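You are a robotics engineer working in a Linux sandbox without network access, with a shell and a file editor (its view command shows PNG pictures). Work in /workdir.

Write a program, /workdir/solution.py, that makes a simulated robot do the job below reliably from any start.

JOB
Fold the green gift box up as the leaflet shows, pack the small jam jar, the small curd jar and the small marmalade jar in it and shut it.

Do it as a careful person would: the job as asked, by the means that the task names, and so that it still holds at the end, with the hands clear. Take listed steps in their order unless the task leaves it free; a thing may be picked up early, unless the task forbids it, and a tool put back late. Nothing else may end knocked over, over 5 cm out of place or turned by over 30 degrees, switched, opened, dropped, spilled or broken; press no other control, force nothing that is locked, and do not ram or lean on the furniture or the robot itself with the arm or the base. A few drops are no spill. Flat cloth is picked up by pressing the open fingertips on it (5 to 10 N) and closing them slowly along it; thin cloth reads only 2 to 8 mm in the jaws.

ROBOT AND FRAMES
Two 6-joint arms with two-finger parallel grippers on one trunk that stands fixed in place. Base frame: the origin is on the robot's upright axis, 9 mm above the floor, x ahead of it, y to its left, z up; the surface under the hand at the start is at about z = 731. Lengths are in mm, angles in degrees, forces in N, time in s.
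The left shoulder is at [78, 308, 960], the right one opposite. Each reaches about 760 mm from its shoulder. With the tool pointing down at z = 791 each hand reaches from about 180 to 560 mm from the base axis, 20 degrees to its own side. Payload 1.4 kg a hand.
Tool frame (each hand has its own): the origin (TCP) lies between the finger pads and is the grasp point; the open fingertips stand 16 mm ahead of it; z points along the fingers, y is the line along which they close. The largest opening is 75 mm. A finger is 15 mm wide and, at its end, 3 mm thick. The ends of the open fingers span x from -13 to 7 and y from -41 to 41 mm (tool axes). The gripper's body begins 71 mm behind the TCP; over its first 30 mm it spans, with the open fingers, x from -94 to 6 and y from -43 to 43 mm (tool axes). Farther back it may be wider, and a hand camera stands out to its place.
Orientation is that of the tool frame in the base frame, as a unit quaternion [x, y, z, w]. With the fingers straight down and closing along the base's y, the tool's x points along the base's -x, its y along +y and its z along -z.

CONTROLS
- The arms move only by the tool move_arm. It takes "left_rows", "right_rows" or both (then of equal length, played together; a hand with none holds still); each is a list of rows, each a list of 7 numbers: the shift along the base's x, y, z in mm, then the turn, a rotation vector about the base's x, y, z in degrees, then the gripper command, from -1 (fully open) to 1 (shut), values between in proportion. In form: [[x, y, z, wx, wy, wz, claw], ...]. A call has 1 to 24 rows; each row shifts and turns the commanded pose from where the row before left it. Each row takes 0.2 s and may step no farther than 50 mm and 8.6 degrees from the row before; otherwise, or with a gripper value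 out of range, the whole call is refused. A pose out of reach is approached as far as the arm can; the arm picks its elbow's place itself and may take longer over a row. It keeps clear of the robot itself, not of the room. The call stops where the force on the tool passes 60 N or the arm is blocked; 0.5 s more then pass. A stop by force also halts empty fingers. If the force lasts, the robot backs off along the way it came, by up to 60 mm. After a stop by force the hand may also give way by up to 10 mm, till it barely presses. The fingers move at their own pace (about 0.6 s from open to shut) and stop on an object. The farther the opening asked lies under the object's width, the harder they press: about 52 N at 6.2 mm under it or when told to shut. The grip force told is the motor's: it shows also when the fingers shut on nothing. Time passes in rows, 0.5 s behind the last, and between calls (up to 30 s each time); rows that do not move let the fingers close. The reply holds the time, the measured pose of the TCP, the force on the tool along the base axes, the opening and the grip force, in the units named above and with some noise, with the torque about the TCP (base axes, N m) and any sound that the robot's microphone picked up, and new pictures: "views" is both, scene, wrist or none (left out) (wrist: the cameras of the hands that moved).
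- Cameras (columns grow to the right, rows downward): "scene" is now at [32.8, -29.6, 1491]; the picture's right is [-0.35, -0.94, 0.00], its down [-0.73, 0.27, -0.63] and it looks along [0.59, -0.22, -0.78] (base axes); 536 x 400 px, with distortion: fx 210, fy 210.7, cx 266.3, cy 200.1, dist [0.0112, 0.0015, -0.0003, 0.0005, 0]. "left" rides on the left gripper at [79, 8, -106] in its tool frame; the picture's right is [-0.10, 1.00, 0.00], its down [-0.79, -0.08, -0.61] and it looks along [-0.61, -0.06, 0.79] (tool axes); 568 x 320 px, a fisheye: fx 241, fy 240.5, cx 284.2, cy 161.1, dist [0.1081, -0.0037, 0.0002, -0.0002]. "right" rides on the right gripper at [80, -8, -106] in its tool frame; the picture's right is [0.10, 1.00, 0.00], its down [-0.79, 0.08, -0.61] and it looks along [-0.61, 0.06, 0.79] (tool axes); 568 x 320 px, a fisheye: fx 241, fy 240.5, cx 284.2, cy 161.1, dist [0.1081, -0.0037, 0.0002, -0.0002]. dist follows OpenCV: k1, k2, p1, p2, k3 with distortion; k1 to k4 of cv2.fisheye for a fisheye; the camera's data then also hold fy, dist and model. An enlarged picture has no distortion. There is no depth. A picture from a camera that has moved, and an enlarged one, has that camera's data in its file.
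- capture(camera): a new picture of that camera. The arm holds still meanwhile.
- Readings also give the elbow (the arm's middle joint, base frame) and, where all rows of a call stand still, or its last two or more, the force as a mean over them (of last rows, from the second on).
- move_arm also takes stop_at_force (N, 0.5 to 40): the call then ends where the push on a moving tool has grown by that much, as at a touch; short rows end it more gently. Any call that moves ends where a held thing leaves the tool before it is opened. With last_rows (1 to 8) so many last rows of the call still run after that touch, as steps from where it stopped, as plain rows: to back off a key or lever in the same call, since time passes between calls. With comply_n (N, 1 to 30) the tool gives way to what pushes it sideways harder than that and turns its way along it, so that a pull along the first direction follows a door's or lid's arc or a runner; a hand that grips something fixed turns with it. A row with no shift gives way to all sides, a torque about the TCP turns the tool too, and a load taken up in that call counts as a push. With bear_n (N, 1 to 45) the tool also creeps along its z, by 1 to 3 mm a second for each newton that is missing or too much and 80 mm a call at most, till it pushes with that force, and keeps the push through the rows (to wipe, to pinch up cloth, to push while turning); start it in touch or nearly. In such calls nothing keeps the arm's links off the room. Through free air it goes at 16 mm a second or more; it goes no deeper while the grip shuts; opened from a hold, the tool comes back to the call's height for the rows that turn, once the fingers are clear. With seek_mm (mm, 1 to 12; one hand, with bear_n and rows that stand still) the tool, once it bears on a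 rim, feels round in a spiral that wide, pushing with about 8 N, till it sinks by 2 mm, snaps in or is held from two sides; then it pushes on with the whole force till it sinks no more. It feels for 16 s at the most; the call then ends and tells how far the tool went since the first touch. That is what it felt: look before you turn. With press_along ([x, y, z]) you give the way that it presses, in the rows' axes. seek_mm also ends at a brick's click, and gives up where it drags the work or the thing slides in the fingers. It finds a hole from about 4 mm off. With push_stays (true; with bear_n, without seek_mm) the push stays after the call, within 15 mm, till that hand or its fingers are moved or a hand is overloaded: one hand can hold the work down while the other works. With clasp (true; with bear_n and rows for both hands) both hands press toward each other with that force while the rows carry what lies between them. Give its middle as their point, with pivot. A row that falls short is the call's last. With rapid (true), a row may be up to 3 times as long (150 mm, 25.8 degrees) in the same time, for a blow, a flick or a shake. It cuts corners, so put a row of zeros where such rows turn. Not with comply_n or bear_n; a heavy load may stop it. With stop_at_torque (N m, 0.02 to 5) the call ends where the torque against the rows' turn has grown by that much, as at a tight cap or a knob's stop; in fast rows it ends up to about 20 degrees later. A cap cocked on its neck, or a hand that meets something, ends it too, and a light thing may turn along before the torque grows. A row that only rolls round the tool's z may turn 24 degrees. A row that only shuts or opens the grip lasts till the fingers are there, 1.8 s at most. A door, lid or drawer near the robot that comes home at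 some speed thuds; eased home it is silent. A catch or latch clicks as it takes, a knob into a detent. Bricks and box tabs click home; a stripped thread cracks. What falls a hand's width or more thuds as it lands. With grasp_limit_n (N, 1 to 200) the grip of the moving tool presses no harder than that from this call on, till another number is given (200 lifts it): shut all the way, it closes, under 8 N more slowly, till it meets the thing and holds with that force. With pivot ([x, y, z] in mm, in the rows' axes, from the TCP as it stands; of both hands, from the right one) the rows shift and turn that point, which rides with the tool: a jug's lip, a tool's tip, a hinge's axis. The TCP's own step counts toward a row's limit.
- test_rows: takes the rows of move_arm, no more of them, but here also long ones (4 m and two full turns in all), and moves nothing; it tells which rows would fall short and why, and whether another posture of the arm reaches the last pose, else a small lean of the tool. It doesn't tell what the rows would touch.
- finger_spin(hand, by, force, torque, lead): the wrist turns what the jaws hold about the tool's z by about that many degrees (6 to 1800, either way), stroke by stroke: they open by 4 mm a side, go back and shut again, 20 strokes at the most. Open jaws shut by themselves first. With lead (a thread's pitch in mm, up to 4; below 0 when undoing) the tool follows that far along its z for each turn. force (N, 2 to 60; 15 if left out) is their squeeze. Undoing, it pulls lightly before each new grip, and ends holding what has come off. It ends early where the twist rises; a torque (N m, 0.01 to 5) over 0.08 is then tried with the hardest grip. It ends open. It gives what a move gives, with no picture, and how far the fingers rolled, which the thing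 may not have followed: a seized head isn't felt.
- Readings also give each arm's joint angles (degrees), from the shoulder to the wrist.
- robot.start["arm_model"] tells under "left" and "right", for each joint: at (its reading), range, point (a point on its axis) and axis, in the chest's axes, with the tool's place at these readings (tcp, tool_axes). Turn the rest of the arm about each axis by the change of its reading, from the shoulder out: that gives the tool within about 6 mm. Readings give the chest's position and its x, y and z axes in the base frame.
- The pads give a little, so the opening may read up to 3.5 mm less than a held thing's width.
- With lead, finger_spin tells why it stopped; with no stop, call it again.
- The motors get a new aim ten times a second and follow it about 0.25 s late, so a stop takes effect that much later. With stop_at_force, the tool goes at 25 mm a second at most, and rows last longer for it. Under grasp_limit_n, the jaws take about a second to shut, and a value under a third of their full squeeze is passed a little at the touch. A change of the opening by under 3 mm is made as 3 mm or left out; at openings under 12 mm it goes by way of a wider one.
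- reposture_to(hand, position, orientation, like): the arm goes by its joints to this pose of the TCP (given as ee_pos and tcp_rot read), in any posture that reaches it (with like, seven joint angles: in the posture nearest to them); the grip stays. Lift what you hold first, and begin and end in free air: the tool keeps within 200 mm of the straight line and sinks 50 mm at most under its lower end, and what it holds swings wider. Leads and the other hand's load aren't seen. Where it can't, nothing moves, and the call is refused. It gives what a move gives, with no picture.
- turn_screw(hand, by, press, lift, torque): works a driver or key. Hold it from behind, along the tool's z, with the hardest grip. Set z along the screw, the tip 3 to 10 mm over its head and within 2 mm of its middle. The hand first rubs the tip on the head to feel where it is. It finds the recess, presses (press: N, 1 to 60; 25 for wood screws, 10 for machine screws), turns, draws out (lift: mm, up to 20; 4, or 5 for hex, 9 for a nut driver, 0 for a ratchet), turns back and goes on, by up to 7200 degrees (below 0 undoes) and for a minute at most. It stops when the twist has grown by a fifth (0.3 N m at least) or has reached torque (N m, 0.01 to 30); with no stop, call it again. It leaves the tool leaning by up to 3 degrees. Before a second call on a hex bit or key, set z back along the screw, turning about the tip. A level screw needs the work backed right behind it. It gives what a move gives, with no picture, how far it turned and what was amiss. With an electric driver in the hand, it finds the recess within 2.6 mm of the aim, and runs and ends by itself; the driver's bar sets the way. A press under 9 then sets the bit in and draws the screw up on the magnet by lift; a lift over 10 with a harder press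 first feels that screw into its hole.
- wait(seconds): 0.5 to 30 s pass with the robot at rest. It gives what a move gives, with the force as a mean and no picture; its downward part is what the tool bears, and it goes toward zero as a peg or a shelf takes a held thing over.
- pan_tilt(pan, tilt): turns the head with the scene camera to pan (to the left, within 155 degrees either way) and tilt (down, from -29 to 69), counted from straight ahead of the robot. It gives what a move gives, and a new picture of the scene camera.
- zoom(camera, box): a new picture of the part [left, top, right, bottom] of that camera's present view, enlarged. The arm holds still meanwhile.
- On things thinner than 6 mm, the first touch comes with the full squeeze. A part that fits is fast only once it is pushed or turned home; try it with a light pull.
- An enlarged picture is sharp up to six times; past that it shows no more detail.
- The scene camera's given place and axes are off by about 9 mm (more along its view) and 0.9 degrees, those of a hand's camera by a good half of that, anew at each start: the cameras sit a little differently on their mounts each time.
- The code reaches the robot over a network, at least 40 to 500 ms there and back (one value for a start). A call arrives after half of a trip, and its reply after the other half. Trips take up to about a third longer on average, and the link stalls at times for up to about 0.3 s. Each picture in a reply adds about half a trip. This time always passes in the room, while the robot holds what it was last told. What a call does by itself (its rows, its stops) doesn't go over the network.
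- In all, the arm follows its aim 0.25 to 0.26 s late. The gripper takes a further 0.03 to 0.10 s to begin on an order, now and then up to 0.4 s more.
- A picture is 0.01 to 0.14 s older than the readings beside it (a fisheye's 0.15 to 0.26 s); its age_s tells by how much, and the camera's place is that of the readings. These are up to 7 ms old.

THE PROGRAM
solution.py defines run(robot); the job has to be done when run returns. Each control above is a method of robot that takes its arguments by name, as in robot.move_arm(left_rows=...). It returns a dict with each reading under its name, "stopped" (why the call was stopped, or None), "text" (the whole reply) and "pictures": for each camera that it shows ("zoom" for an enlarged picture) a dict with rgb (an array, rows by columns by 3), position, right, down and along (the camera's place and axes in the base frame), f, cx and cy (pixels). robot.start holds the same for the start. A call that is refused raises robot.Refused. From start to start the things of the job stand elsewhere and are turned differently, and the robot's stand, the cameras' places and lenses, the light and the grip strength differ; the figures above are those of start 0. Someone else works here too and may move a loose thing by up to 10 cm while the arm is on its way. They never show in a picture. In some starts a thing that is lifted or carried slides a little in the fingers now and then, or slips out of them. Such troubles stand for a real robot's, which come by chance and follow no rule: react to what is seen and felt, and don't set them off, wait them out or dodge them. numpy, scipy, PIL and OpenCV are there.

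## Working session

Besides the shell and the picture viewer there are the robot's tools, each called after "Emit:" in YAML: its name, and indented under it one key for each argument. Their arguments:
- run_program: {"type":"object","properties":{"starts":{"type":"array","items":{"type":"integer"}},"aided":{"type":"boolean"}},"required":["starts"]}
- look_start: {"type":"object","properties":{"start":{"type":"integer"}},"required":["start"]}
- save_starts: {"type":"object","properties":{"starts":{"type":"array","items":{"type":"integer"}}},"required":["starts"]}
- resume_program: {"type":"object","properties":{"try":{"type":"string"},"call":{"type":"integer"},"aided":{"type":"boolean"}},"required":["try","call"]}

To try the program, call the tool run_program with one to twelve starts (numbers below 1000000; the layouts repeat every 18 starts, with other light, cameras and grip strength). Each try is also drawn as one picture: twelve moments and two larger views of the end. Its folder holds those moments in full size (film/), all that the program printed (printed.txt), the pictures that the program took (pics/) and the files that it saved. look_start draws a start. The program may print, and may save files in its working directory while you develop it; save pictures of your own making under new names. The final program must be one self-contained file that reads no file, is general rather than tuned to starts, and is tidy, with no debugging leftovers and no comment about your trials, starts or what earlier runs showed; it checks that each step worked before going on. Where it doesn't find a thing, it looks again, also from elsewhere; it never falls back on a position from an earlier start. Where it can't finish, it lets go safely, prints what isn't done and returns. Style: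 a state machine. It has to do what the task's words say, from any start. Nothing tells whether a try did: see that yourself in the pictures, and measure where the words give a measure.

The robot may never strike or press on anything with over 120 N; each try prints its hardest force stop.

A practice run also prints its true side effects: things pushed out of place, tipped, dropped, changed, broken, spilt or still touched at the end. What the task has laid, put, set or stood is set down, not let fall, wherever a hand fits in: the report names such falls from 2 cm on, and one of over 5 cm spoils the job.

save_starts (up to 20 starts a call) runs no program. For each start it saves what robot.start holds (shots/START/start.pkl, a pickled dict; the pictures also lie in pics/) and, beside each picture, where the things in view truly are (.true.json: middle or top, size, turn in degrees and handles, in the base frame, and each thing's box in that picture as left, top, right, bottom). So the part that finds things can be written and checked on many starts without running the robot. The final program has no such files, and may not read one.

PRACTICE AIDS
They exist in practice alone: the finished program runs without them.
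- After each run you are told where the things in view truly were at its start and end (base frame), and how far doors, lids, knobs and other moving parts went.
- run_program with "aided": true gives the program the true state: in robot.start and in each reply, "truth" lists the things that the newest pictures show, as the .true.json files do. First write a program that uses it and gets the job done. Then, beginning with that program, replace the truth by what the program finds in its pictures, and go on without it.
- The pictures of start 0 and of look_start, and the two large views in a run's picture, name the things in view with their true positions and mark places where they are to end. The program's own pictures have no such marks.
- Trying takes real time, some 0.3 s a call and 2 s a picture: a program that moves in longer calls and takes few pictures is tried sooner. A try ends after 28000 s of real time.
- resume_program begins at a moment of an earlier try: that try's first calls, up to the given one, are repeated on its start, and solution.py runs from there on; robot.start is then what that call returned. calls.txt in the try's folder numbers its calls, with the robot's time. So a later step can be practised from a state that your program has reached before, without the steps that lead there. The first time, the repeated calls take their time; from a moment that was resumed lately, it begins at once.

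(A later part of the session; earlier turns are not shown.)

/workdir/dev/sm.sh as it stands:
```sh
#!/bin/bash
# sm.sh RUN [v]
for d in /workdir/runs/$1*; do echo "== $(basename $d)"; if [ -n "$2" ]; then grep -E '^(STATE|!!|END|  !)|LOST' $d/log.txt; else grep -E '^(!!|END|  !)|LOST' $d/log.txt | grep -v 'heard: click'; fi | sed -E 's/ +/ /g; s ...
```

```bash
cd /workdir && dev/sm.sh 129 | head -80
```

```text
== 129_start55
END 546 None box 411 19 -84 lt=94 lfe=89 lo=90 li=85 lw=89 rt=94 rfe=89 cpu 189
== 129_start56
 79 LOST slide_blank #5 [(21, 234), (34, 263)] box 462 -45 -139 
!! slide the blank within reach: the box doesn't look as it should.
END 539 None box 407 6 -88 lt=93 lfe=89 lo=90 rt=94 rfe=89 li=86 lw=89 ro=90 cpu 131
== 129_start57
 ! 445 stopped in row 4 (left hand): the held thing left the tool; the commanded pose is now the measured one
!! pack the jars: the left hand holds no jar.
END 569 None box 420 3 -89 lt=94 lfe=89 lo=90 rt=94 li=85 lw=89 rfe=89 cpu 161
== 129_start59
!! lift the blank's edges off the table: the flap panel stands at 2 degrees.
!! lift the blank's edges off the table: the flap panel stands at 2 degrees.
!! lift the blank's edges off the table: the flap panel stands at 3 degrees.
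!! lift the blank's edges off the table: the flap panel stands at 3 degrees.
END 409 None box 394 0 -174 cpu 37
== 129_start61
END 560 None box 436 18 -92 lt=94 lfe=89 lo=90 li=85 lw=89 cpu 172
== 129_start63
 451 LOST lead_wings_in #75 [(8, 223), (7, 228)] box 373 150 -125 t18 lw=112 lid=5 flap=66 lt=94 lbe=90 li=86 lo=90 back=90 lfe=89 front=90 rbe=90
!! lower the lid with its wings inside: the box doesn't look as it should.
 ! 455 heard: thud, thud
!! find the box again: the box isn't in view.
!! find the box again: the box isn't in view.
!! find the box again: the box isn't in view.
!! find the box again: the box isn't in view.
END 491 None box 138 223 -26 t4 cpu 106
== 129_start64
 252 LOST turn_box #37 [(145, 325), (144, 322)] box 412 2 -89 t3 front=85 rfe=-34 lfe=-34 back=3
!! turn the box to the front: the box doesn't look as it should.
 266 LOST press #42 [(92, 330), (127, 334)] box 412 2 -89 t3 front=85 lfe=-34 back=3 rfe=-34
!! fold the ears in: the box doesn't look as it should.
 281 LOST pinch_front #50 [(48, 255), (54, 208)] box 412 2 -89 t3 front=85 lfe=-34 rfe=-34 back=3
!! raise the side walls: the box doesn't look as it should.
 296 LOST pinch_front #57 [(55, 260), (66, 220)] box 412 2 -89 t3 front=85 lfe=-34 rfe=-34 back=3
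!! raise the side walls: the box doesn't look as it should.
 311 LOST pinch_front #64 [(54, 263), (64, 207)] box 412 2 -89 t3 front=85 lfe=-34 rfe=-34 back=3
!! raise the side walls: the box doesn't look as it should.
 326 LOST pinch_front #71 [(60, 265), (66, 205)] box 412 2 -89 t3 front=85 lfe=-34 rfe=-34 back=3
!! raise the side walls: the box doesn't look as it should.
END 334 None box 412 2 -89 t3 lfe=-34 front=85 rfe=-34 cpu 175
== 129_start65
 ! 361 stopped in row 5 (left hand): the held thing left the tool; the commanded pose is now the measured one
!! pack the jars: the left hand holds no jar.
END 527 None box 428 -2 -90 rt=93 rfe=89 lt=93 ro=90 lfe=89 ri=87 rw=89 lo=90 cpu 166
== 129_start67
!! press the lid home: the lid panel stands at 71 degrees.
END 521 None box 400 21 -89 lt=93 lfe=89 lo=90 li=86 lw=89 rt=94 cpu 179
== 129_start68
 470 LOST lead_wings_in #84 [(16, 244), (12, 196)] box 314 163 -110 t7 lw=94 lid=3 flap=59 lt=94 lbe=90 li=85 lo=90 back=90 lfe=90 rw=62 rbe=90
!! lower the lid with its wings inside: the box doesn't look as it should.
 481 LOST search_box #86 [(61, 231), (40, 278), (29, 320), (42, 301), (59, 390), (61, 210), (59, 251)] box 315 164 -110 lw=93 lt=94 lfe=90 flap=59 lo=90 li=85 lbe=90 fron
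!! find the box again: the box doesn't look as it should.
 490 LOST search_box #93 [(32, 116), (36, 97), (38, 114), (36, 148), (27, 97), (41, 110)] box 315 164 -110 lw=93 lt=94 lfe=90 flap=59 lo=90 li=85 lbe=90 front=90 lid=3 ba
!! find the box again: the box doesn't look as it should.
!! find the box again: the box isn't in view.
END 586 None box 422 22 -86 lt=94 lfe=89 lo=90 li=85 lw=93 rt=94 cpu 282
== 129_start71
!! pack the jars: the jar has met something on its way down.
END 563 None box 429 17 -87 lt=94 lfe=89 lo=90 li=86 lw=89 cpu 136
== 129_start79
END 548 None box 437 22 -88 lt=93 lfe=89 lo=90 li=86 lw=89 cpu 136
```

```bash
cd /workdir && wc -l src/*.py && cat src/h_walls.py
```

```text
   190 src/a_geom.py
   104 src/b_cam.py
   132 src/c_arm.py
   146 src/d_see.py
   195 src/d_table.py
   311 src/e_rig.py
    94 src/f_hands.py
   214 src/g_plan.py
   384 src/h_walls.py
   236 src/i_jars.py
   218 src/j_lid.py
   147 src/k_main.py
  2371 total


# ---------------------------------------------------------------- leaflet step 2: front and back walls

FRONT_CREASE = vec(0, -HALF_Y, BOARD / 2)
CREASE_SETTING = 2.5  # seconds for which a crease is held, so that it springs back less


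def prise_up(rig, name, edge, squeeze):
    """Bends a flat panel up: one finger presses behind its crease while the other squeezes its free edge."""
    hand, span, gap = "right", 74, 5.5
    out, edge = np.sign(edge[1]) * Y, vec(*edge, 0)
    axis = np.cross(out, Z)

    def standing(lean):
        level = up(about(edge, lean * Y) @ hand_pose(edge + (gap - span / 2) * out, 180), 6 * sin(lean))
        return about(edge + gap * out, -2.4 * axis) @ level

    def goal(pose, inner, outer, opening):
        arm = pose[:3, 1] * np.sign(pose[:3, 1] @ out) * span / 2000
        return Goal(pose, opening, inner + outer, np.cross(arm, outer - inner))

    def tipped(angle):
        return about(edge - (span - gap) * out + BOARD * Z, angle * axis) @ shifted(landed, *(-gap / 2 * out))

    landed = max(map(standing, range(0, 31, 3)), key=lambda pose: min(joint_margin(hand, rig.box @ pose), 20))
    holding = -29 * Z - 2 * out
    rig.travel({hand: Goal(backed(landed, 60), span), "left": aside(rig, "left")})
    rig.go(hand, up(landed, 12))
    rig.look(hand)
    rig.settle(hand, tolerance=2.5)
    rig.go(hand, goal(landed, -Z, -Z, span), speed=30)
    rig.go(hand, goal(landed, -20 * Z, -8 * Z, span), speed=100)
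    rig.go(hand, goal(tipped(0), holding, -5 * Z, 0), grasp_limit_n=squeeze, rest=2)
    angle = 0
    while angle < 24 and rig.width(hand) > 57:
        angle += 8
        rig.go(hand, goal(tipped(angle), holding, 4 * Z, 0), speed=40)
    rig.go(hand, goal(tipped(angle), -10 * Z, 0 * Z, FULL_OPENING), rest=1)
    rig.go(hand, tipped(angle), backed(tipped(angle), 25), backed(landed, 80), grasp_limit_n=200)
    rig.folds[name] = 12
    rig.expect_box(8, 2)
    rig.look(hand, name, doubt=6)


def lift_edge(rig, name, edge):
    """Each stroke leaves the edge higher, and so gives the next one a better hold."""
    for squeeze in (10, 10, 14, 8):
        if rig.folds[name] < 14:
            prise_up(rig, name, edge, squeeze)
    require_fold(rig, name, 11, 105)


def lift_edges(job):
    lift_edge(job.rig, "front", (30, -LID_Y))
    lift_edge(job.rig, "flap", (0, END_Y))


def pusher(tip, elevation, lean):
    """Fingers at tip whose wrist rises from the lid's side by elevation and leans toward the robot."""
    return pointing(tip, vec(sin(lean), cos(elevation) * cos(lean), sin(elevation) * cos(lean)), X)


def wall_stroke(side, steps, radius, drag=0.0):
    """Goals on the outside of the back (side 1) or front wall (-1); steps: wall angle, elevation, force."""
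    goals = []
    for angle, elevation, force in steps:
        along, inward = vec(0, side * cos(angle), sin(angle)), vec(0, -side * sin(angle), cos(angle))
        tip = vec(-30, side * HALF_Y, BOARD / 2) + radius * along - 4.2 * inward
        goals.append(Goal(pusher(tip, 90 - side * (90 - elevation), 10), 0,
                          force * inward + min(force, 12) * drag * along))
    return goals


def raise_front(job):
    """The wall is folded far over, since it springs back by nearly half."""
    rig, hand, other = job.rig, "right", "left"
    if rig.folds["front"] > 75:
        return
    hold = pusher((-30, 31, 4), 61, 15)
    over = wall_stroke(-1, [(8, 45, 0), (25, 45, 1), (45, 45, 3), (65, 45, 4), (90, 45, 4.5),
                            (115, 45, 5), (136, 55, 7), (146, 60, 19), (157, 63, 27)], 52)
    back = wall_stroke(-1, [(148, 60, 8), (130, 50, 3), (105, 50, 1), (85, 45, 0), (65, 45, 0)], 52)
    rig.travel({hand: Goal(up(hold, 80), 0), other: Goal(shifted(over[0].pose, 0, -35, 70), 0)})
    press(rig, hand, hold, 22)
    rig.go(other, shifted(over[0].pose, 0, -30, 8))
    rig.look(other, "front", doubt=4)
    rig.go(other, shifted(over[0].pose, 0, -22, 0))
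    rig.settle(other)
    rig.go(other, *over, speed=80, rest=2)
    rig.go(other, *back, shifted(back[-1].pose, 0, -40, 70), speed=100)
    before, ears = dict(rig.folds), [f"{side} front ear" for side in HANDS]
    rig.folds.update(dict.fromkeys(ears, -35), front=86)
    rig.look(other, "front", *ears, doubt=6, otherwise=[before])
    lift_off(rig, hand, 60)
    require_fold(rig, "front", 70, 105)


def raise_back(job):
    """A finger gets under the flap, lifts the lid till the wall's crease gives, and then folds the wall far over."""
    rig, hand, other = job.rig, "right", "left"

    def under_flap(back, lid, depth, elevation, force):
        T = panel_frames({"back": back, "lid": lid, "flap": rig.folds["flap"]})["flap"]
        return Goal(pusher(carry(T, (0, END_Y - depth, -2.7)), elevation, 10), 0, force * T[:3, 2])

    if rig.folds["back"] > 70:
        return
    hold, entry = pusher((-22, -24, 4), 107, 7), pusher((0, END_Y - 12, 5), 38, 10)
    rig.travel({hand: Goal(shifted(entry, 0, 25, 70), 0), other: Goal(up(hold, 90), 0)})
    press(rig, other, hold, 22)
    rig.go(hand, shifted(entry, 0, 25, 10))
    rig.look(hand, "flap", doubt=4)
    rig.go(hand, shifted(entry, 0, 20, 0))
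    rig.settle(hand)
    rig.go(hand, entry, *[under_flap(*step) for step in (
        (10, 7, 14, 32, 0.5), (20, 14, 22, 30, 0.7), (35, 18, 30, 30, 0.9), (55, 15, 32, 30, 1.1),
        (80, 12, 32, 35, 1.4))], speed=100)
    rig.folds.update(back=38, lid=2)
    rig.go(hand, *[under_flap(*step) for step in ((48, 25, 32, 30, 0.5), (33, 15, 30, 30, 0), (20, 8, 25, 30, 0))],
           pusher((-30, 170, 25), 33, 10), speed=120)
    rig.go(hand, *wall_stroke(1, [(25, 30, 0), (45, 30, 1), (65, 32, 2)], 58), speed=80)
    hold = rig.goal[other]
    for steps in ([(78, 32, 3), (90, 32, 4), (100, 33, 8), (112, 36, 11)], [(124, 41, 11), (136, 46, 12)],
                  [(146, 50, 21), (157, 53, 29)]):
        counter = [hold._replace(push=hold.push + 0.4 * force * sin(angle) * Y) for angle, _, force in steps]
        rig.move({hand: wall_stroke(1, steps, 59, 0.15), other: counter}, speed=70, rest=1)
    time.sleep(CREASE_SETTING)
    back = wall_stroke(1, [(148, 52, 9), (130, 46, 3), (105, 38, 1), (85, 33, 0), (65, 30, 0)], 58)
    rig.move({hand: back, other: [hold]}, speed=100)
    rig.folds.update({f"{side} back ear": -35 for side in HANDS}, back=82, lid=-32)
    rig.go(hand, shifted(back[-1].pose, 0, 130, 30))
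    lift_off(rig, other, 100)
    rig.look(other, "front", "back", "lid", "flap", doubt=8)
    require_fold(rig, "back", 62, 105)


def front_grip(hand, angle, x, lean):
    return about(FRONT_CREASE, (90 - angle) * X) @ sided(hand, hand_pose((x, -HALF_Y, 39.5), 180, (lean, 0)))


def holding_front(pose, down, torque):
    """Presses down through the front wall's crease, and the wall inward with a torque."""
    lever = (vec(pose[0, 3], *FRONT_CREASE[1:]) - pose[:3, 3]) / 1000
    return Goal(pose, None, -down * Z, np.cross(lever, -down * Z) - torque * X)


def pinch_front(rig, hand, x, lean):
    def pose():
        angle = rig.folds["front"]
        return shifted(front_grip(hand, 92, x, lean), 0, -55 * cos(angle) - 1.5, WALL * (sin(angle) - 1))

    rig.go(hand, Goal(up(pose(), 95), 36), up(pose(), 45))
    rig.look(hand, "front")
    rig.go(hand, up(pose(), 35), pose(), speed=100)
    rig.go(hand, Goal(pose(), 0), grasp_limit_n=200, rest=2)
    require_card(rig, hand)


def hold_front(rig, hand):
    pinch_front(rig, hand, 45, 32)
    rig.go(hand, holding_front(front_grip(hand, 90, 45, 32), 14, 0.02), speed=80)


def turn_box(job):
    """Takes the box by its front wall and slides it round till it faces the robot."""
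    rig, hand, other, target = job.rig, "right", "left", job.plan.facing
    if remoteness(rig.box, target) < 45 or wings_inside(rig):
        return
    over_lid = [waypoint(rig, hand, (0, 240, 230))] if rig.pose(hand)[1, 3] > 100 else []
    rig.travel({other: aside(rig, other)})
    rig.go(hand, *over_lid, waypoint(rig, hand, (30, 20, 240)))
    pinch_front(rig, hand, 30, 25)
    held, start = holding_front(up(front_grip(hand, 88, 30, 25), 3), 0, 0.04), rig.box
    rig.go(hand, *[held._replace(pose=inverse(start) @ between(start, target, share) @ held.pose)
                   for share in np.linspace(0, 1, 6)], speed=120)
    rig.settle(hand, tolerance=5)
    rig.expect_box(6, 3, target)
    rig.folds["front"] = 80
    let_go(rig, hand)
    rig.look(hand, "front", "back", "lid")
    distance, angle = offset(rig.box, target)
    require(distance < 25 and angle < 10, "the box hasn't come round")


# ---------------------------------------------------------------- leaflet step 3: ears

def fold_ear(rig, hand, wall):
    name, front = f"{hand} {wall} ear", wall == "front"
    sagged = 78 if rig.folds[f"{OTHER[hand]} {wall} ear"] < -20 else 64 if front else 56

    def outside(angle, force=0.0, gap=5, reach=34, lift=0):
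        leaning_wall = min(rig.folds[wall], np.interp(angle, (40, 140), (95, sagged)))
        T = panel_frames({wall: leaning_wall, f"right {wall} ear": angle})[f"right {wall} ear"]
        tip = carry(T, (EAR_X + reach, -76 if front else 76, -gap)) + lift * Z
        if front:
            pose = hand_pose(tip, 32, (np.interp(angle, (90, 150), (22, 12)), -12))
        else:
            pose = hand_pose(tip, np.interp(angle, (20, 70), (60, 32)), (np.interp(angle, (20, 70), (34, 20)), -22))
        return sided(hand, Goal(pose, 0, force * T[:3, 2]))

    def under_wing(angle, dx, dy, z=13):
        x, y, _ = carry(panel_frames({wall: rig.folds[wall], "right back ear": angle})["right back ear"], (137, 72, 0))
        return sided(hand, Goal(hand_pose((x + dx, y + dy, z), 88, (52, -15)), 0))

    angle = rig.folds[name]
    hooked = not front and angle < 25
    rig.go(hand, *((under_wing(angle, 45, -50, 70), under_wing(angle, 30, 10, 22)) if hooked else
                   (outside(angle + 25, 0, 0, 85, 70), outside(angle, 0, 5, 75))))
    rig.look(hand, wall, name, doubt=6)
    angle, hook = rig.folds[name], []
    if hooked:
        rig.go(hand, under_wing(angle, 15, 22, 16), under_wing(angle, -18, 22))
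        hook, angle = [under_wing(angle, -18, 10), under_wing(max(angle, 0), -18, 8, 15)], max(angle, 0) + 25
    else:
        rig.go(hand, outside(angle, 0, 18, 65), outside(angle, 0, 18))
    rig.settle(hand, tolerance=2.5)
    rig.go(hand, *hook, *[outside(a, np.interp(a, (-35, 5, 158), (0, 1, 3))) for a in np.linspace(angle, 158, 8)],
           speed=80, rest=1)
    rig.go(hand, outside(130, 1.3), outside(100), outside(70, 0, 8), outside(55, 0, 15, 45, 70), speed=110)
    before = dict(rig.folds)
    rig.folds.update({name: 85, wall: sagged + 2})
    rig.look(hand, wall, name, doubt=7, otherwise=[before])
    require_fold(rig, name, 74, 125)


def fold_ears(job):
    rig = job.rig
    for hand in ("right", "left"):
        other, walls = OTHER[hand], [wall for wall in ("front", "back") if rig.folds[f"{hand} {wall} ear"] < 74]
        if walls:
            rig.travel({hand: sided(hand, hand_pose((170, -60, 110), 60, (20, -10)))})
            rig.travel({other: waypoint(rig, other, (-110 if hand == "right" else 110, -20, 150))})
            press(rig, other, sided(hand, hand_pose((-32, -3, 4), 90, (-17, -20))), 22)
            for wall in walls:
                fold_ear(rig, hand, wall)
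            lift_off(rig, other, 110)


# ---------------------------------------------------------------- leaflet steps 4 and 5: side walls

def side_panels(hand):
    return [f"{hand} {name}" for name in ("outer", "top", "inner")]


def raise_side(rig, hand):
    """The other hand lifts the box by its front wall, so that a finger gets under the side wall.

    The front wall is left leaning, which keeps its ear off the rising side.
    """
    other = OTHER[hand]

    def low(x):
        return sided(hand, hand_pose((x, -25, 9), 90, (48, -15)))

    def under(angles, reach, force, dip, lean):
        T = panel_frames(dict(zip(side_panels("right"), angles)))["right inner"]
        pose = hand_pose(carry(T, (INNER_X + reach, -6, -3.5)), 90, lean)
        return sided(hand, Goal(pose, 0, -force * vec(cos(dip), 0, sin(dip))))

    rig.travel({hand: Goal(up(low(END_X + 25), 90), 0)})
    rig.go(hand, up(low(END_X + 25), 15))
    pinch_front(rig, other, 45, 22)
    grip = front_grip(other, 80, 45, 22)
    rig.go(other, holding_front(grip, 2, 0.04), up(front_grip(other, 72, 45, 22), 30))
    rig.folds["front"] = 80
    rig.go(hand, low(END_X + 25), low(END_X - 16), speed=100)
    rig.go(other, holding_front(grip, 2, 0.04), holding_front(grip, 14, 0.04), speed=80)
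    require_card(rig, other)
    rig.go(hand, *[under(*step) for step in (
        ((15, 5, 5), 45, 0.4, -65, (48, -15)), ((40, 8, 8), 42, 0.7, -35, (50, -15)),
        ((62, 8, 6), 40, 1, -10, (52, -20)), ((84, 10, 8), 40, 1.3, 10, (52, -25)))], speed=100)
    rig.go(hand, *[under((angle, 4, 3), 40, 0, 0, (52, -20)) for angle in (62, 45, 28)])
    before = dict(rig.folds)
    rig.folds.update(zip(side_panels(hand), (40, 3, 2)))
    rig.expect_box(5, 2)
    rig.look(hand, *side_panels(hand), otherwise=[before])
    rig.go(hand, up(low(END_X + 25), 50), up(low(END_X + 15), 125), beside(hand))
    require_fold(rig, f"{hand} outer", 25, 80)


def hold_back_ear(rig, hand):
    """Pulls the back wall upright by its ear, turned in past the front ear, and holds the box down by it."""
    name, upright = f"{hand} back ear", np.interp(rig.box[0, 3], (410, 470), (60, 42))

    def grip(wall, ear=90):
        T = panel_frames({"back": wall, "right back ear": ear})["right back ear"]
        return sided(hand, hand_pose(carry(T, (EAR_X + 29, HALF_Y + 28, BOARD / 2)), 90, (0, upright - wall)))

    def held(wall, down):
        pose = grip(wall, 108)
        return Goal(pose, None, -down * Z, X * (np.cross(HALF_Y * Y - pose[:3, 3], -down * Z)[0] / 1000 + 0.03))

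    rig.go(hand, Goal(shifted(grip(rig.folds["back"], rig.folds[name]), 0, -20, 65), 32))
    rig.look(hand, "back", "front", name)
    pose = grip(rig.folds["back"], rig.folds[name])
    rig.go(hand, shifted(pose, 0, -15, 40), pose, speed=100)
    rig.settle(hand, tolerance=2)
    rig.go(hand, Goal(pose, 0), rest=2)
    require_card(rig, hand)
    rig.go(hand, *map(held, np.linspace(rig.folds["back"], 85, 4), (1, 4, 10, 20)), speed=80)
    rig.folds["back"] = 86
    rig.expect_box(5, 2)


def roll_side(rig, hand):
    """Rolls a raised side wall in between the open fingers, and slides its tab into the slot."""
    other = OTHER[hand]
    hold = rig.goal[other]
    toward_hold = np.sign(hold.pose[1, 3])

    def astride(x, z, lean, span, push=(0, 0), opening=None):
        """The outer fingertip is at (x, z). A level push aims at the holding hand, lest the box turn."""
        middle = vec(x - span / 2 * cos(lean), 3 + toward_hold * np.interp(lean, (30, 60), (0, 10)),
                     z + span / 2 * sin(lean))
        pose = about(middle, lean * Y) @ hand_pose(middle, 90, (0, -22))
        return sided(hand, Goal(pose, opening or span, vec(push[0], 0.2 * toward_hold * max(0, -push[0]), push[1])))

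    def work(steps, **options):
        goals = [astride(*step) for step in steps]
        rig.move({hand: goals, other: [hold._replace(push=hold.push - 0.6 * goal.push[0] * X) for goal in goals]},
                 **options)

    rig.travel({hand: astride(255, 110, 55, 45)})
    rig.go(hand, astride(245, 22, 62, 40), astride(200, 18, 62, 40))
    rig.look(hand, *side_panels(hand), "back", "front", doubt=4)
    work([(175, 25, 62, 45), (148, 42, 64, 62, (-1, 0)), (122, 50, 65, 70, (-1.5, -0.3)),
          (96, 47, 60, 65, (-2.8, -2.3)), (95, 40, 46, 51, (-2, -4.5))], speed=60, rest=1)
    rig.folds.update(zip(side_panels(hand), (90, 65, max(13, rig.folds[f"{hand} inner"] - 10))))
    rig.expect_box(6, 4)
    with contextlib.suppress(Trouble):
        rig.look(hand, *side_panels(hand))
    work([(95, 48, 30, 31, (-1.2, -7.5)), (95, 45, 14, 28, (-1, -7)), (95, 28, 4, 29, (-1, -5)),
          (95, 13, -3, 30, (-1, -3.5))], speed=60, rest=2)
    work([(95, 13, -3, 22, (-1, -1)), (95, 14, -2, 10, (0, 0), 8)], rest=2)
    work([(95, 12, -3, 10, (6, -10), 8)], speed=60, rest=2)
    work([(103, 6, -5, 18, (7.5, -7))], speed=20, rest=2)
    work([(103, 8, -2, 20), (105, 10, 0, 30), (105, 90, 0, 30)], speed=100)
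    rig.folds.update(zip(side_panels(hand), (90, 80, 100)))
    rig.expect_box(5, 2)
    rig.look(hand, *side_panels(hand), doubt=6, otherwise=[dict(zip(side_panels(hand), (50, 45, 60)))])
    require_fold(rig, f"{hand} outer", 78, 102)
    let_go(rig, other)
    rig.go(other, beside(other))


def lock_side(rig, hand):
    """Presses on a rolled wall, so that its tab clicks home."""
    rim = sided(hand, hand_pose((85, 0, 66), 15, (0, -10)))
    rig.go(hand, Goal(up(rim, 30), 0), up(rim, 8))
    rig.look(hand)
    rig.settle(hand)
    rig.go(hand, Goal(rim, push=-2 * Z), Goal(rim, push=-15 * Z), speed=30, rest=1)
    lift_off(rig, hand, 60)
    rig.folds.update(zip(side_panels(hand), (90, 92, 88)))
    rig.folds.update({f"{hand} front ear": 90, f"{hand} back ear": 90}, front=89, back=89)


def raise_sides(job):
    rig = job.rig
    for hand in ("right", "left"):
        other = OTHER[hand]
        if rig.folds[f"{hand} outer"] < 25:
            raise_side(rig, hand)
            if hand == "left":
                rig.go(other, holding_front(front_grip(other, 92, 45, 22), 14, 0.07), speed=60, rest=1)
                rig.folds["front"] = 85
            let_go(rig, other)


def finish_side(rig, hand, hold):
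    if rig.folds[f"{hand} outer"] < 78:
        rig.travel({OTHER[hand]: up(beside(OTHER[hand]), 15)})
        hold(rig, OTHER[hand])
        roll_side(rig, hand)
    lock_side(rig, hand)


def roll_left_side(job):
    finish_side(job.rig, "left", hold_back_ear)


def roll_right_side(job):
    finish_side(job.rig, "right", hold_front)
```

```bash
cd /workdir && cat src/e_rig.py src/f_hands.py
```

```text
# ---------------------------------------------------------------- where things truly are

class Estimate:
    """Kalman filter over the box's place, each arm's errors and the head camera's error."""

    BOX = slice(0, 4)  # x, y, table height, heading
    PART = {"left": slice(4, 22), "right": slice(22, 40), "scene": slice(40, 46)}
    # joint offsets, sag of three joints, fingertip shift, shoulder shift, shoulder turn
    ARM_SPREAD = [1, 1, 1, 3, 3, 3] + [0.7] * 3 + [1.2] * 3 + [7] * 3 + [0.6] * 3
    SLACK = vec(0.8, 0.8, 0.5, 0.15, 0.15, 0.15)  # the part of a camera's error that isn't modelled

    def __init__(self):
        self.values = np.r_[0, 0, TABLE_GUESS, np.zeros(43)]
        self.covariance = np.diag(vec(0, 0, 12, 0, *self.ARM_SPREAD * 2, 6, 6, 8, 0.6, 0.6, 0.6) ** 2)

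    def box(self, values=None):
        x, y, z, angle = (self.values if values is None else values)[self.BOX]
        return frame((x, y, z), turn(angle * Z))

    def box_may_have_moved(self, shift, angle):
        self.covariance[self.BOX, self.BOX] += np.diag(vec(shift, shift, 0, angle) ** 2)

    def true_pose(self, part, read, values=None):
        """The true pose of a hand, or of the head camera, that is read as given."""
        e = (self.values if values is None else values)[self.PART[part]]
        if part == "scene":
            return nudged(read, e)
        q = joints_for(part, read)
        if q is None:
            return read
        links = link_frames(part, q)
        hand = (links[5][:3, 3] + links[6][:3, 3]) / 2
        across = links[0][:3, 0]
        levers = [(hand - links[joint][:3, 3]) @ across / 400 for joint in (1, 2, 3)]
        q = q + e[:6] + vec(0, *(e[6:9] * levers), 0, 0)
        return frame(e[12:15]) @ about(SHOULDER[part], e[15:18]) @ link_frames(part, q)[-1] @ frame(e[9:12])

    def reading_for(self, hand, pose):
        """The reading at which the hand truly has the pose."""
        read = pose
        for _ in range(3):
            read = nudged(read, difference(pose, self.true_pose(hand, read)))
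        return read

    def updated(self, view_of, fit):
        """The estimate after a picture, that picture's camera in the box frame, and its fit.

        view_of(values) gives that camera, fit(camera, its covariance) fits it to the picture.
        """
        camera = view_of(self.values)
        jacobian = np.column_stack([difference(view_of(self.values + 0.01 * step), camera) / 0.01
                                    for step in np.eye(len(self.values))])
        prior = jacobian @ self.covariance @ jacobian.T + np.diag(self.SLACK ** 2)
        found = fit(camera, prior)
        gain = self.covariance @ jacobian.T @ np.linalg.inv(prior)
        covariance = self.covariance - gain @ (prior - found.covariance[:6, :6]) @ gain.T
        after = Estimate()
        after.values, after.covariance = self.values + gain @ found.change[:6], (covariance + covariance.T) / 2
        return after, nudged(camera, found.change), found


# ---------------------------------------------------------------- the robot

PICTURE_AGE = 0.4  # seconds after which a hand's camera shows where the hand has come to rest
LOAD_LEFT = 0.15  # the share of its push that an arm keeps when its aim is reset to its reading


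class Goal(NamedTuple):
    """A pose of the fingertips in the box frame, an opening, and what to exert there (N, N m)."""
    pose: np.ndarray
    opening: float = None
    push: np.ndarray = np.zeros(3)
    twist: np.ndarray = np.zeros(3)


def as_goal(goal):
    return goal if isinstance(goal, Goal) else Goal(goal)


class Rig:
    """The robot, moved and watched in the frame of the box."""

    def __init__(self, robot):
        self.robot = robot
        self.reply = robot.start
        self.estimate = Estimate()
        self.folds = dict.fromkeys(PANELS, 0.0)
        self.aim = {hand: self.reading(hand) for hand in HANDS}
        self.opening = {hand: self.width(hand) for hand in HANDS}
        self.goal = dict.fromkeys(HANDS)
        self.wanted = {hand: joints_for(hand, self.aim[hand]) for hand in HANDS}
        self.lead = {hand: np.zeros(6) for hand in HANDS}
        self.trim = {hand: np.zeros(6) for hand in HANDS}
        pictures = robot.start["pictures"]
        self.gains = {camera: white_balance(Picture(data)) for camera, data in pictures.items()}
        pictures = {camera: Picture(data, self.gains[camera]) for camera, data in pictures.items()}
        self.card = card_greenness(pictures.values())
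        self.overview = pictures["scene"]
        self.nominal_mount = {hand: inverse(self.reading(hand)) @ pictures[hand].pose for hand in HANDS}
        self.mount = {hand: calibrate_mount(pictures[hand], self.nominal_mount[hand], self.width(hand))[0]
                      for hand in HANDS}

    def call(self, control, **arguments):
        try:
            reply = getattr(self.robot, control)(**arguments)
        except self.robot.Refused as refusal:
            raise Trouble(f"{control} was refused: {refusal}") from refusal
        if "left_ee_pos" in reply:
            self.reply = reply
        return reply

    # -- what the arms feel

    def reading(self, hand):
        axes = Rotation.from_quat(self.reply[f"{hand}_tcp_rot"]).as_matrix()
        return frame(self.reply[f"{hand}_ee_pos"], axes) @ TIP

    def width(self, hand):
        return self.reply[f"{hand}_grip_width"]

    @property
    def box(self):
        return self.estimate.box()

    def pose_at(self, hand, read):
        """The hand's true pose in the box frame at a reading."""
        return inverse(self.box) @ nudged(self.estimate.true_pose(hand, read), self.trim[hand])

    def pose(self, hand):
        return self.pose_at(hand, self.reading(hand))

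    def lag(self, hand):
        """From the fingertips to their goal."""
        return self.goal[hand].pose[:3, 3] - self.pose(hand)[:3, 3]

    # -- moving

    def joints(self, hand, pose):
        """The joint readings at which the hand truly has the pose, leant a little where the arm needs it."""
        pose = nudged(self.box @ pose, -self.trim[hand])
        across = unit(np.cross(pose[:3, 3] - SHOULDER[hand], Z))
        for lean in sorted(range(-12, 13, 2), key=abs):
            q = joints_for(hand, self.estimate.reading_for(hand, about(pose[:3, 3], lean * across) @ pose))
            if q is not None and np.all((LOWEST < q) & (q < HIGHEST)) and q[2] > FOREARM_BEND + 18:
                return q
        raise Trouble(f"the {hand} hand can't reach its place")

    def aim_for(self, hand, goal):
        """What to command so that the soft joints, led by their friction, meet the goal."""
        q = self.joints(hand, goal.pose)
        step, self.wanted[hand] = q - self.wanted[hand], q
        self.lead[hand] += np.minimum(abs(step), 1) * (np.sign(step) * FRICTION - self.lead[hand])
        levers, axes = tip_levers(hand, q) @ self.box[:3, :3]
        return link_frames(hand, q + self.lead[hand] + (levers @ goal.push + axes @ goal.twist) / STIFFNESS)[-1]

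    def move(self, paths, speed=150.0, rest=0, **options):
        """Moves hands together, each through its list of goals or poses; with None it waits a turn.

        rest is a number of still rows at the end; options go to move_arm.
        """
        tracks = {hand: [(self.aim[hand], self.opening[hand])] for hand in paths}
        for goals in itertools.zip_longest(*paths.values()):
            legs, count = {}, 1
            for hand, goal in zip(paths, goals):
                aim, opening = before = tracks[hand][-1]
                if goal is not None:
                    goal = self.goal[hand] = as_goal(goal)
                    aim, opening = self.aim_for(hand, goal), opening if goal.opening is None else goal.opening
                legs[hand] = (*before, aim, opening)
                change = difference(aim, before[0])
                count = max(count, math.ceil(np.linalg.norm(change[:3]) / (0.2 * speed)),
                            math.ceil(np.linalg.norm(change[3:]) / min(7.0, speed / 10)))
            for hand, (a, was, b, now) in legs.items():
                tracks[hand] += [(between(a, b, t), was + (now - was) * t) for t in np.arange(1, count + 1) / count]
        steps = [dict(zip(paths, step)) for step in zip(*[track[1:] + track[-1:] * rest for track in tracks.values()])]
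        while steps:
            del steps[:self.play(steps[:24], options)]

    def play(self, steps, options):
        """Sends steps, each an aim and an opening for some hands, and returns how many of them were made."""
        rows = {f"{hand}_rows": [] for hand in steps[0]}
        for step in steps:
            for hand, (aim, self.opening[hand]) in step.items():
                before = self.aim[hand] @ inverse(TIP)
                change = difference(aim @ inverse(TIP), before)
                change /= max(1, np.linalg.norm(change[:3]) / 49, np.linalg.norm(change[3:]) / 8.5)
                claw = np.clip(1 - 2 * self.opening[hand] / FULL_OPENING, -1, 1)
                rows[f"{hand}_rows"].append(np.round([*change, claw], 4).tolist())
                self.aim[hand] = nudged(before, change) @ TIP
        reply = self.call("move_arm", **rows, **options)
        if not reply["stopped"] and "out of reach" not in reply["text"]:
            return len(steps)
        lost_touch = re.search(r"row (\d+).*left the tool", reply["stopped"] or "")
        count = max(1, int(lost_touch[1]) - 1) if lost_touch else 1
        for hand, (aim, _) in steps[count - 1].items():
            self.aim[hand] = between(self.reading(hand), aim, LOAD_LEFT if lost_touch else 0)
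        require(lost_touch, f"a move was stopped: {reply['stopped'] or 'out of reach'}")
        return count

    def go(self, hand, *goals, **options):
        self.move({hand: goals}, **options)

    def travel(self, goals, **options):
        """Takes hands through free air to their goals, turning each joint evenly and without sinking.

        Where they come to rest tells how far the robot's own aim has drifted from the one kept here.
        """
        paths = {}
        for hand, goal in goals.items():
            ends = self.pose(hand), as_goal(goal).pose
            postures = np.linspace(joints_for(hand, self.reading(hand)), self.joints(hand, ends[1]), 5)[1:-1]
            poses = [self.pose_at(hand, link_frames(hand, q)[-1]) for q in postures]
            lowest = min(end[2, 3] for end in ends)
            paths[hand] = [up(pose, max(0, lowest - pose[2, 3])) for pose in poses] + [goal]
        self.move(paths, speed=200, **options)
        for hand in goals:
            drift = difference(self.reading(hand), link_frames(hand, self.wanted[hand])[-1])
            size = np.linalg.norm(drift[:3])
            require(size < 30, f"something is in the {hand} arm's way")
            self.aim[hand] = nudged(self.aim[hand], drift * np.interp(size, (2, 8), (0.25, 0.9)))

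    def settle(self, *hands, tolerance=1.2):
        """Brings hands that are in free air closer to their goals."""
        for _ in range(4):
            off = [hand for hand in hands if np.linalg.norm(self.lag(hand)) > tolerance]
            if not off:
                return
            for hand in off:
                self.wanted[hand] = self.joints(hand, self.goal[hand].pose)
                self.lead[hand] += np.clip(self.wanted[hand] - joints_for(hand, self.reading(hand)), -1.5, 1.5)
            self.move({hand: [self.goal[hand]] for hand in off})

    # -- looking

    def picture(self, camera, control="capture", **arguments):
        if control != "pan_tilt":
            arguments["camera"] = camera
        if camera in HANDS:
            time.sleep(PICTURE_AGE)
        pictures = self.call(control, **arguments)["pictures"]
        return Picture(pictures["zoom" if control == "zoom" else camera], self.gains[camera], self.card)

    def close_up(self, points):
        """The head camera's enlarged picture of points in the base frame."""
        whole = self.overview
        pixels = whole.project(carry(inverse(self.head_camera(whole)), points))
        corners = np.clip([pixels.min(0) - 8, pixels.max(0) + 8], 0, (whole.width, whole.height))
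        return self.picture("scene", "zoom", box=corners.astype(int).ravel().tolist())

    def head_camera(self, picture):
        return self.estimate.true_pose("scene", picture.pose)

    def view(self, camera):
        """A new picture, and its camera's true pose."""
        picture = self.picture(camera)
        if camera == "scene":
            return picture, self.head_camera(picture)
        return picture, self.box @ self.pose(camera) @ self.mount[camera]

    def expect_box(self, shift, angle, place=None):
        """The box now stands at place, or where it stood, give or take shift and angle."""
        if place is not None:
            self.estimate.values[[0, 1, 3]] = *place[:2, 3], heading(place)
        self.estimate.box_may_have_moved(shift, angle)

    def look(self, camera, *free, doubt=5.0, otherwise=()):
        """Looks at the box and corrects its place, the camera's pose and the free folds.

        otherwise lists other folds that the box may have instead of the believed ones.
        """
        if camera == "scene":
            picture = self.close_up(carry(self.box, np.concatenate(box_outlines(self.folds))))
            read, mount = picture.pose, np.eye(4)
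        else:
            picture = self.picture(camera)
            read, mount = picture.pose @ inverse(self.nominal_mount[camera]), self.mount[camera]
        doubts = {name: 2.0 for name, angle in self.folds.items() if angle} | dict.fromkeys(free, doubt)

        def view_of(values):
            return inverse(self.estimate.box(values)) @ self.estimate.true_pose(camera, read, values) @ mount

        def trial(folds):
            def fit(pose, prior):
                whole = np.diag(np.r_[np.zeros(6), list(doubts.values())] ** 2)
                whole[:6, :6] = prior
                return fit_box(picture, pose, folds, list(doubts), whole)
            return (*self.estimate.updated(view_of, fit), folds)

        trials = [trial(self.folds | other) for other in ({}, *otherwise)]
        if max(found.share for _, _, found, _ in trials) < 0.7:
            self.expect_box(10, 5)
            trials.append(trial(dict(self.folds)))
        estimate, pose, found, folds = max(trials, key=lambda result: result[2].share)
        if found.share < 0.5:
            raise Trouble("the box doesn't look as it should")
        self.estimate, self.folds = estimate, folds
        for name, change in zip(doubts, found.change[6:]):
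            self.folds[name] += change
        if camera in HANDS:
            self.trim[camera] = difference(self.box @ pose @ inverse(mount), estimate.true_pose(camera, read))
        return found

    def glance(self, hand, *free):
        """Reads folds with a hand that is bent by its load, and so tells little about the box's place."""
        kept = copy.deepcopy((self.estimate, self.trim))
        self.expect_box(6, 2)
        with contextlib.suppress(Trouble):
            self.look(hand, *free, doubt=8)
        self.estimate, self.trim = kept


# ---------------------------------------------------------------- what the steps share
# Poses are written for the right hand and mirrored for the left.

def sided(hand, goal):
    if hand == "right":
        return goal
    if isinstance(goal, Goal):
        return Goal(sided(hand, goal.pose), goal.opening, goal.push * (-1, 1, 1), goal.twist * (1, -1, -1))
    return np.diag([-1.0, 1, 1, 1]) @ goal @ np.diag([1.0, -1, 1, 1])


def outward(hand, tip):
    """The heading from the hand's shoulder to a point of the base frame, and the distance."""
    x, y = tip[:2] - SHOULDER[hand][:2]
    return math.degrees(math.atan2(y, x)), math.hypot(x, y)


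def leaning(hand, tip, lean, roll=0):
    """A pose in the base frame that leans toward the shoulder or, below 0, away from the trunk."""
    toe, _ = outward(hand, tip)
    return hand_pose(tip, toe + roll, -lean * vec(cos(toe), sin(toe)) if lean > 0 else (-lean, 0))


def comfort(hand, pose):
    """How far the arm stays from the ends of its joints, from the trunk and from its own shoulder."""
    return min(joint_margin(hand, pose), trunk_gap(pose) - 15, outward(hand, backed(pose, 350)[:3, 3])[1] - 190)


def waypoint(rig, hand, tip):
    """A comfortable pose with the fingertips at a point of the box frame."""
    tip = carry(rig.box, tip)
    poses = [leaning(hand, tip, lean) for lean in sorted(range(-25, 66, 5), key=lambda lean: abs(lean - 8))]
    return inverse(rig.box) @ max(poses, key=lambda pose: min(comfort(hand, pose), 18))


def aside(rig, hand, x=250, y=440, toe=-45):
    """Where a hand waits, out of the head camera's view of the table."""
    side = 1 if hand == "left" else -1
    return inverse(rig.box) @ hand_pose((x, y * side, rig.box[2, 3] + 240), toe * side)


def beside(hand):
    """Where a hand waits over its end of the box."""
    return sided(hand, hand_pose((190, -15, 140), 90, (22, -18)))


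def press(rig, hand, pose, force):
    """Holds the box down with shut fingers."""
    rig.go(hand, Goal(backed(up(pose, 14), 70), 0), up(pose, 14))
    rig.look(hand)
    rig.go(hand, Goal(pose, push=-2 * Z), speed=30)
    require(abs(rig.lag(hand)[2]) < 8, f"the {hand} hand didn't land on the box")
    rig.go(hand, Goal(pose, push=-force * Z), speed=100)
    rig.expect_box(4, 1)


def lift_off(rig, hand, height):
    pose = rig.pose(hand)
    rig.go(hand, pose, up(pose, 20), speed=60)
    rig.go(hand, up(pose, height))
    rig.expect_box(3, 1)


def let_go(rig, hand):
    pose = rig.pose(hand)
    rig.go(hand, pose, Goal(pose, 30), rest=1)
    rig.go(hand, backed(pose, 45), up(backed(pose, 45), 50))


def require_card(rig, hand):
    require(0.3 < rig.width(hand) < 9, f"the {hand} hand has missed the card")


def require_fold(rig, name, low, high):
    require(low < rig.folds[name] < high, f"the {name} panel stands at {rig.folds[name]:.0f} degrees")


def wings_inside(rig):
    return rig.folds["lid"] > 12 and all(80 < rig.folds[f"{hand} wing"] < 110 for hand in HANDS)


def search_box(rig, camera, shapes):
    """Takes the hands aside, and finds where the box stands and which of the shapes (sets of folds) it has."""
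    rig.travel({hand: aside(rig, hand) for hand in HANDS})
    view, flat = rig.view(camera), max(map(abs, rig.folds.values())) < 40
    sightings = [(*find_box(*view, folds, rig.box, *((500, 180) if flat else (200, 87))), folds) for folds in shapes]
    score, place, folds = max(sightings, key=lambda sighting: sighting[0])
    require(score > 0.4, "the box isn't in view")
    rig.folds = dict(folds)
    rig.expect_box(10, 4, place)
    unsure = [name for name in PANELS if np.ptp([shape[name] for shape in shapes]) > 10]
    rig.look(camera, *unsure, doubt=8, otherwise=[shape for shape in shapes if shape != folds])
```

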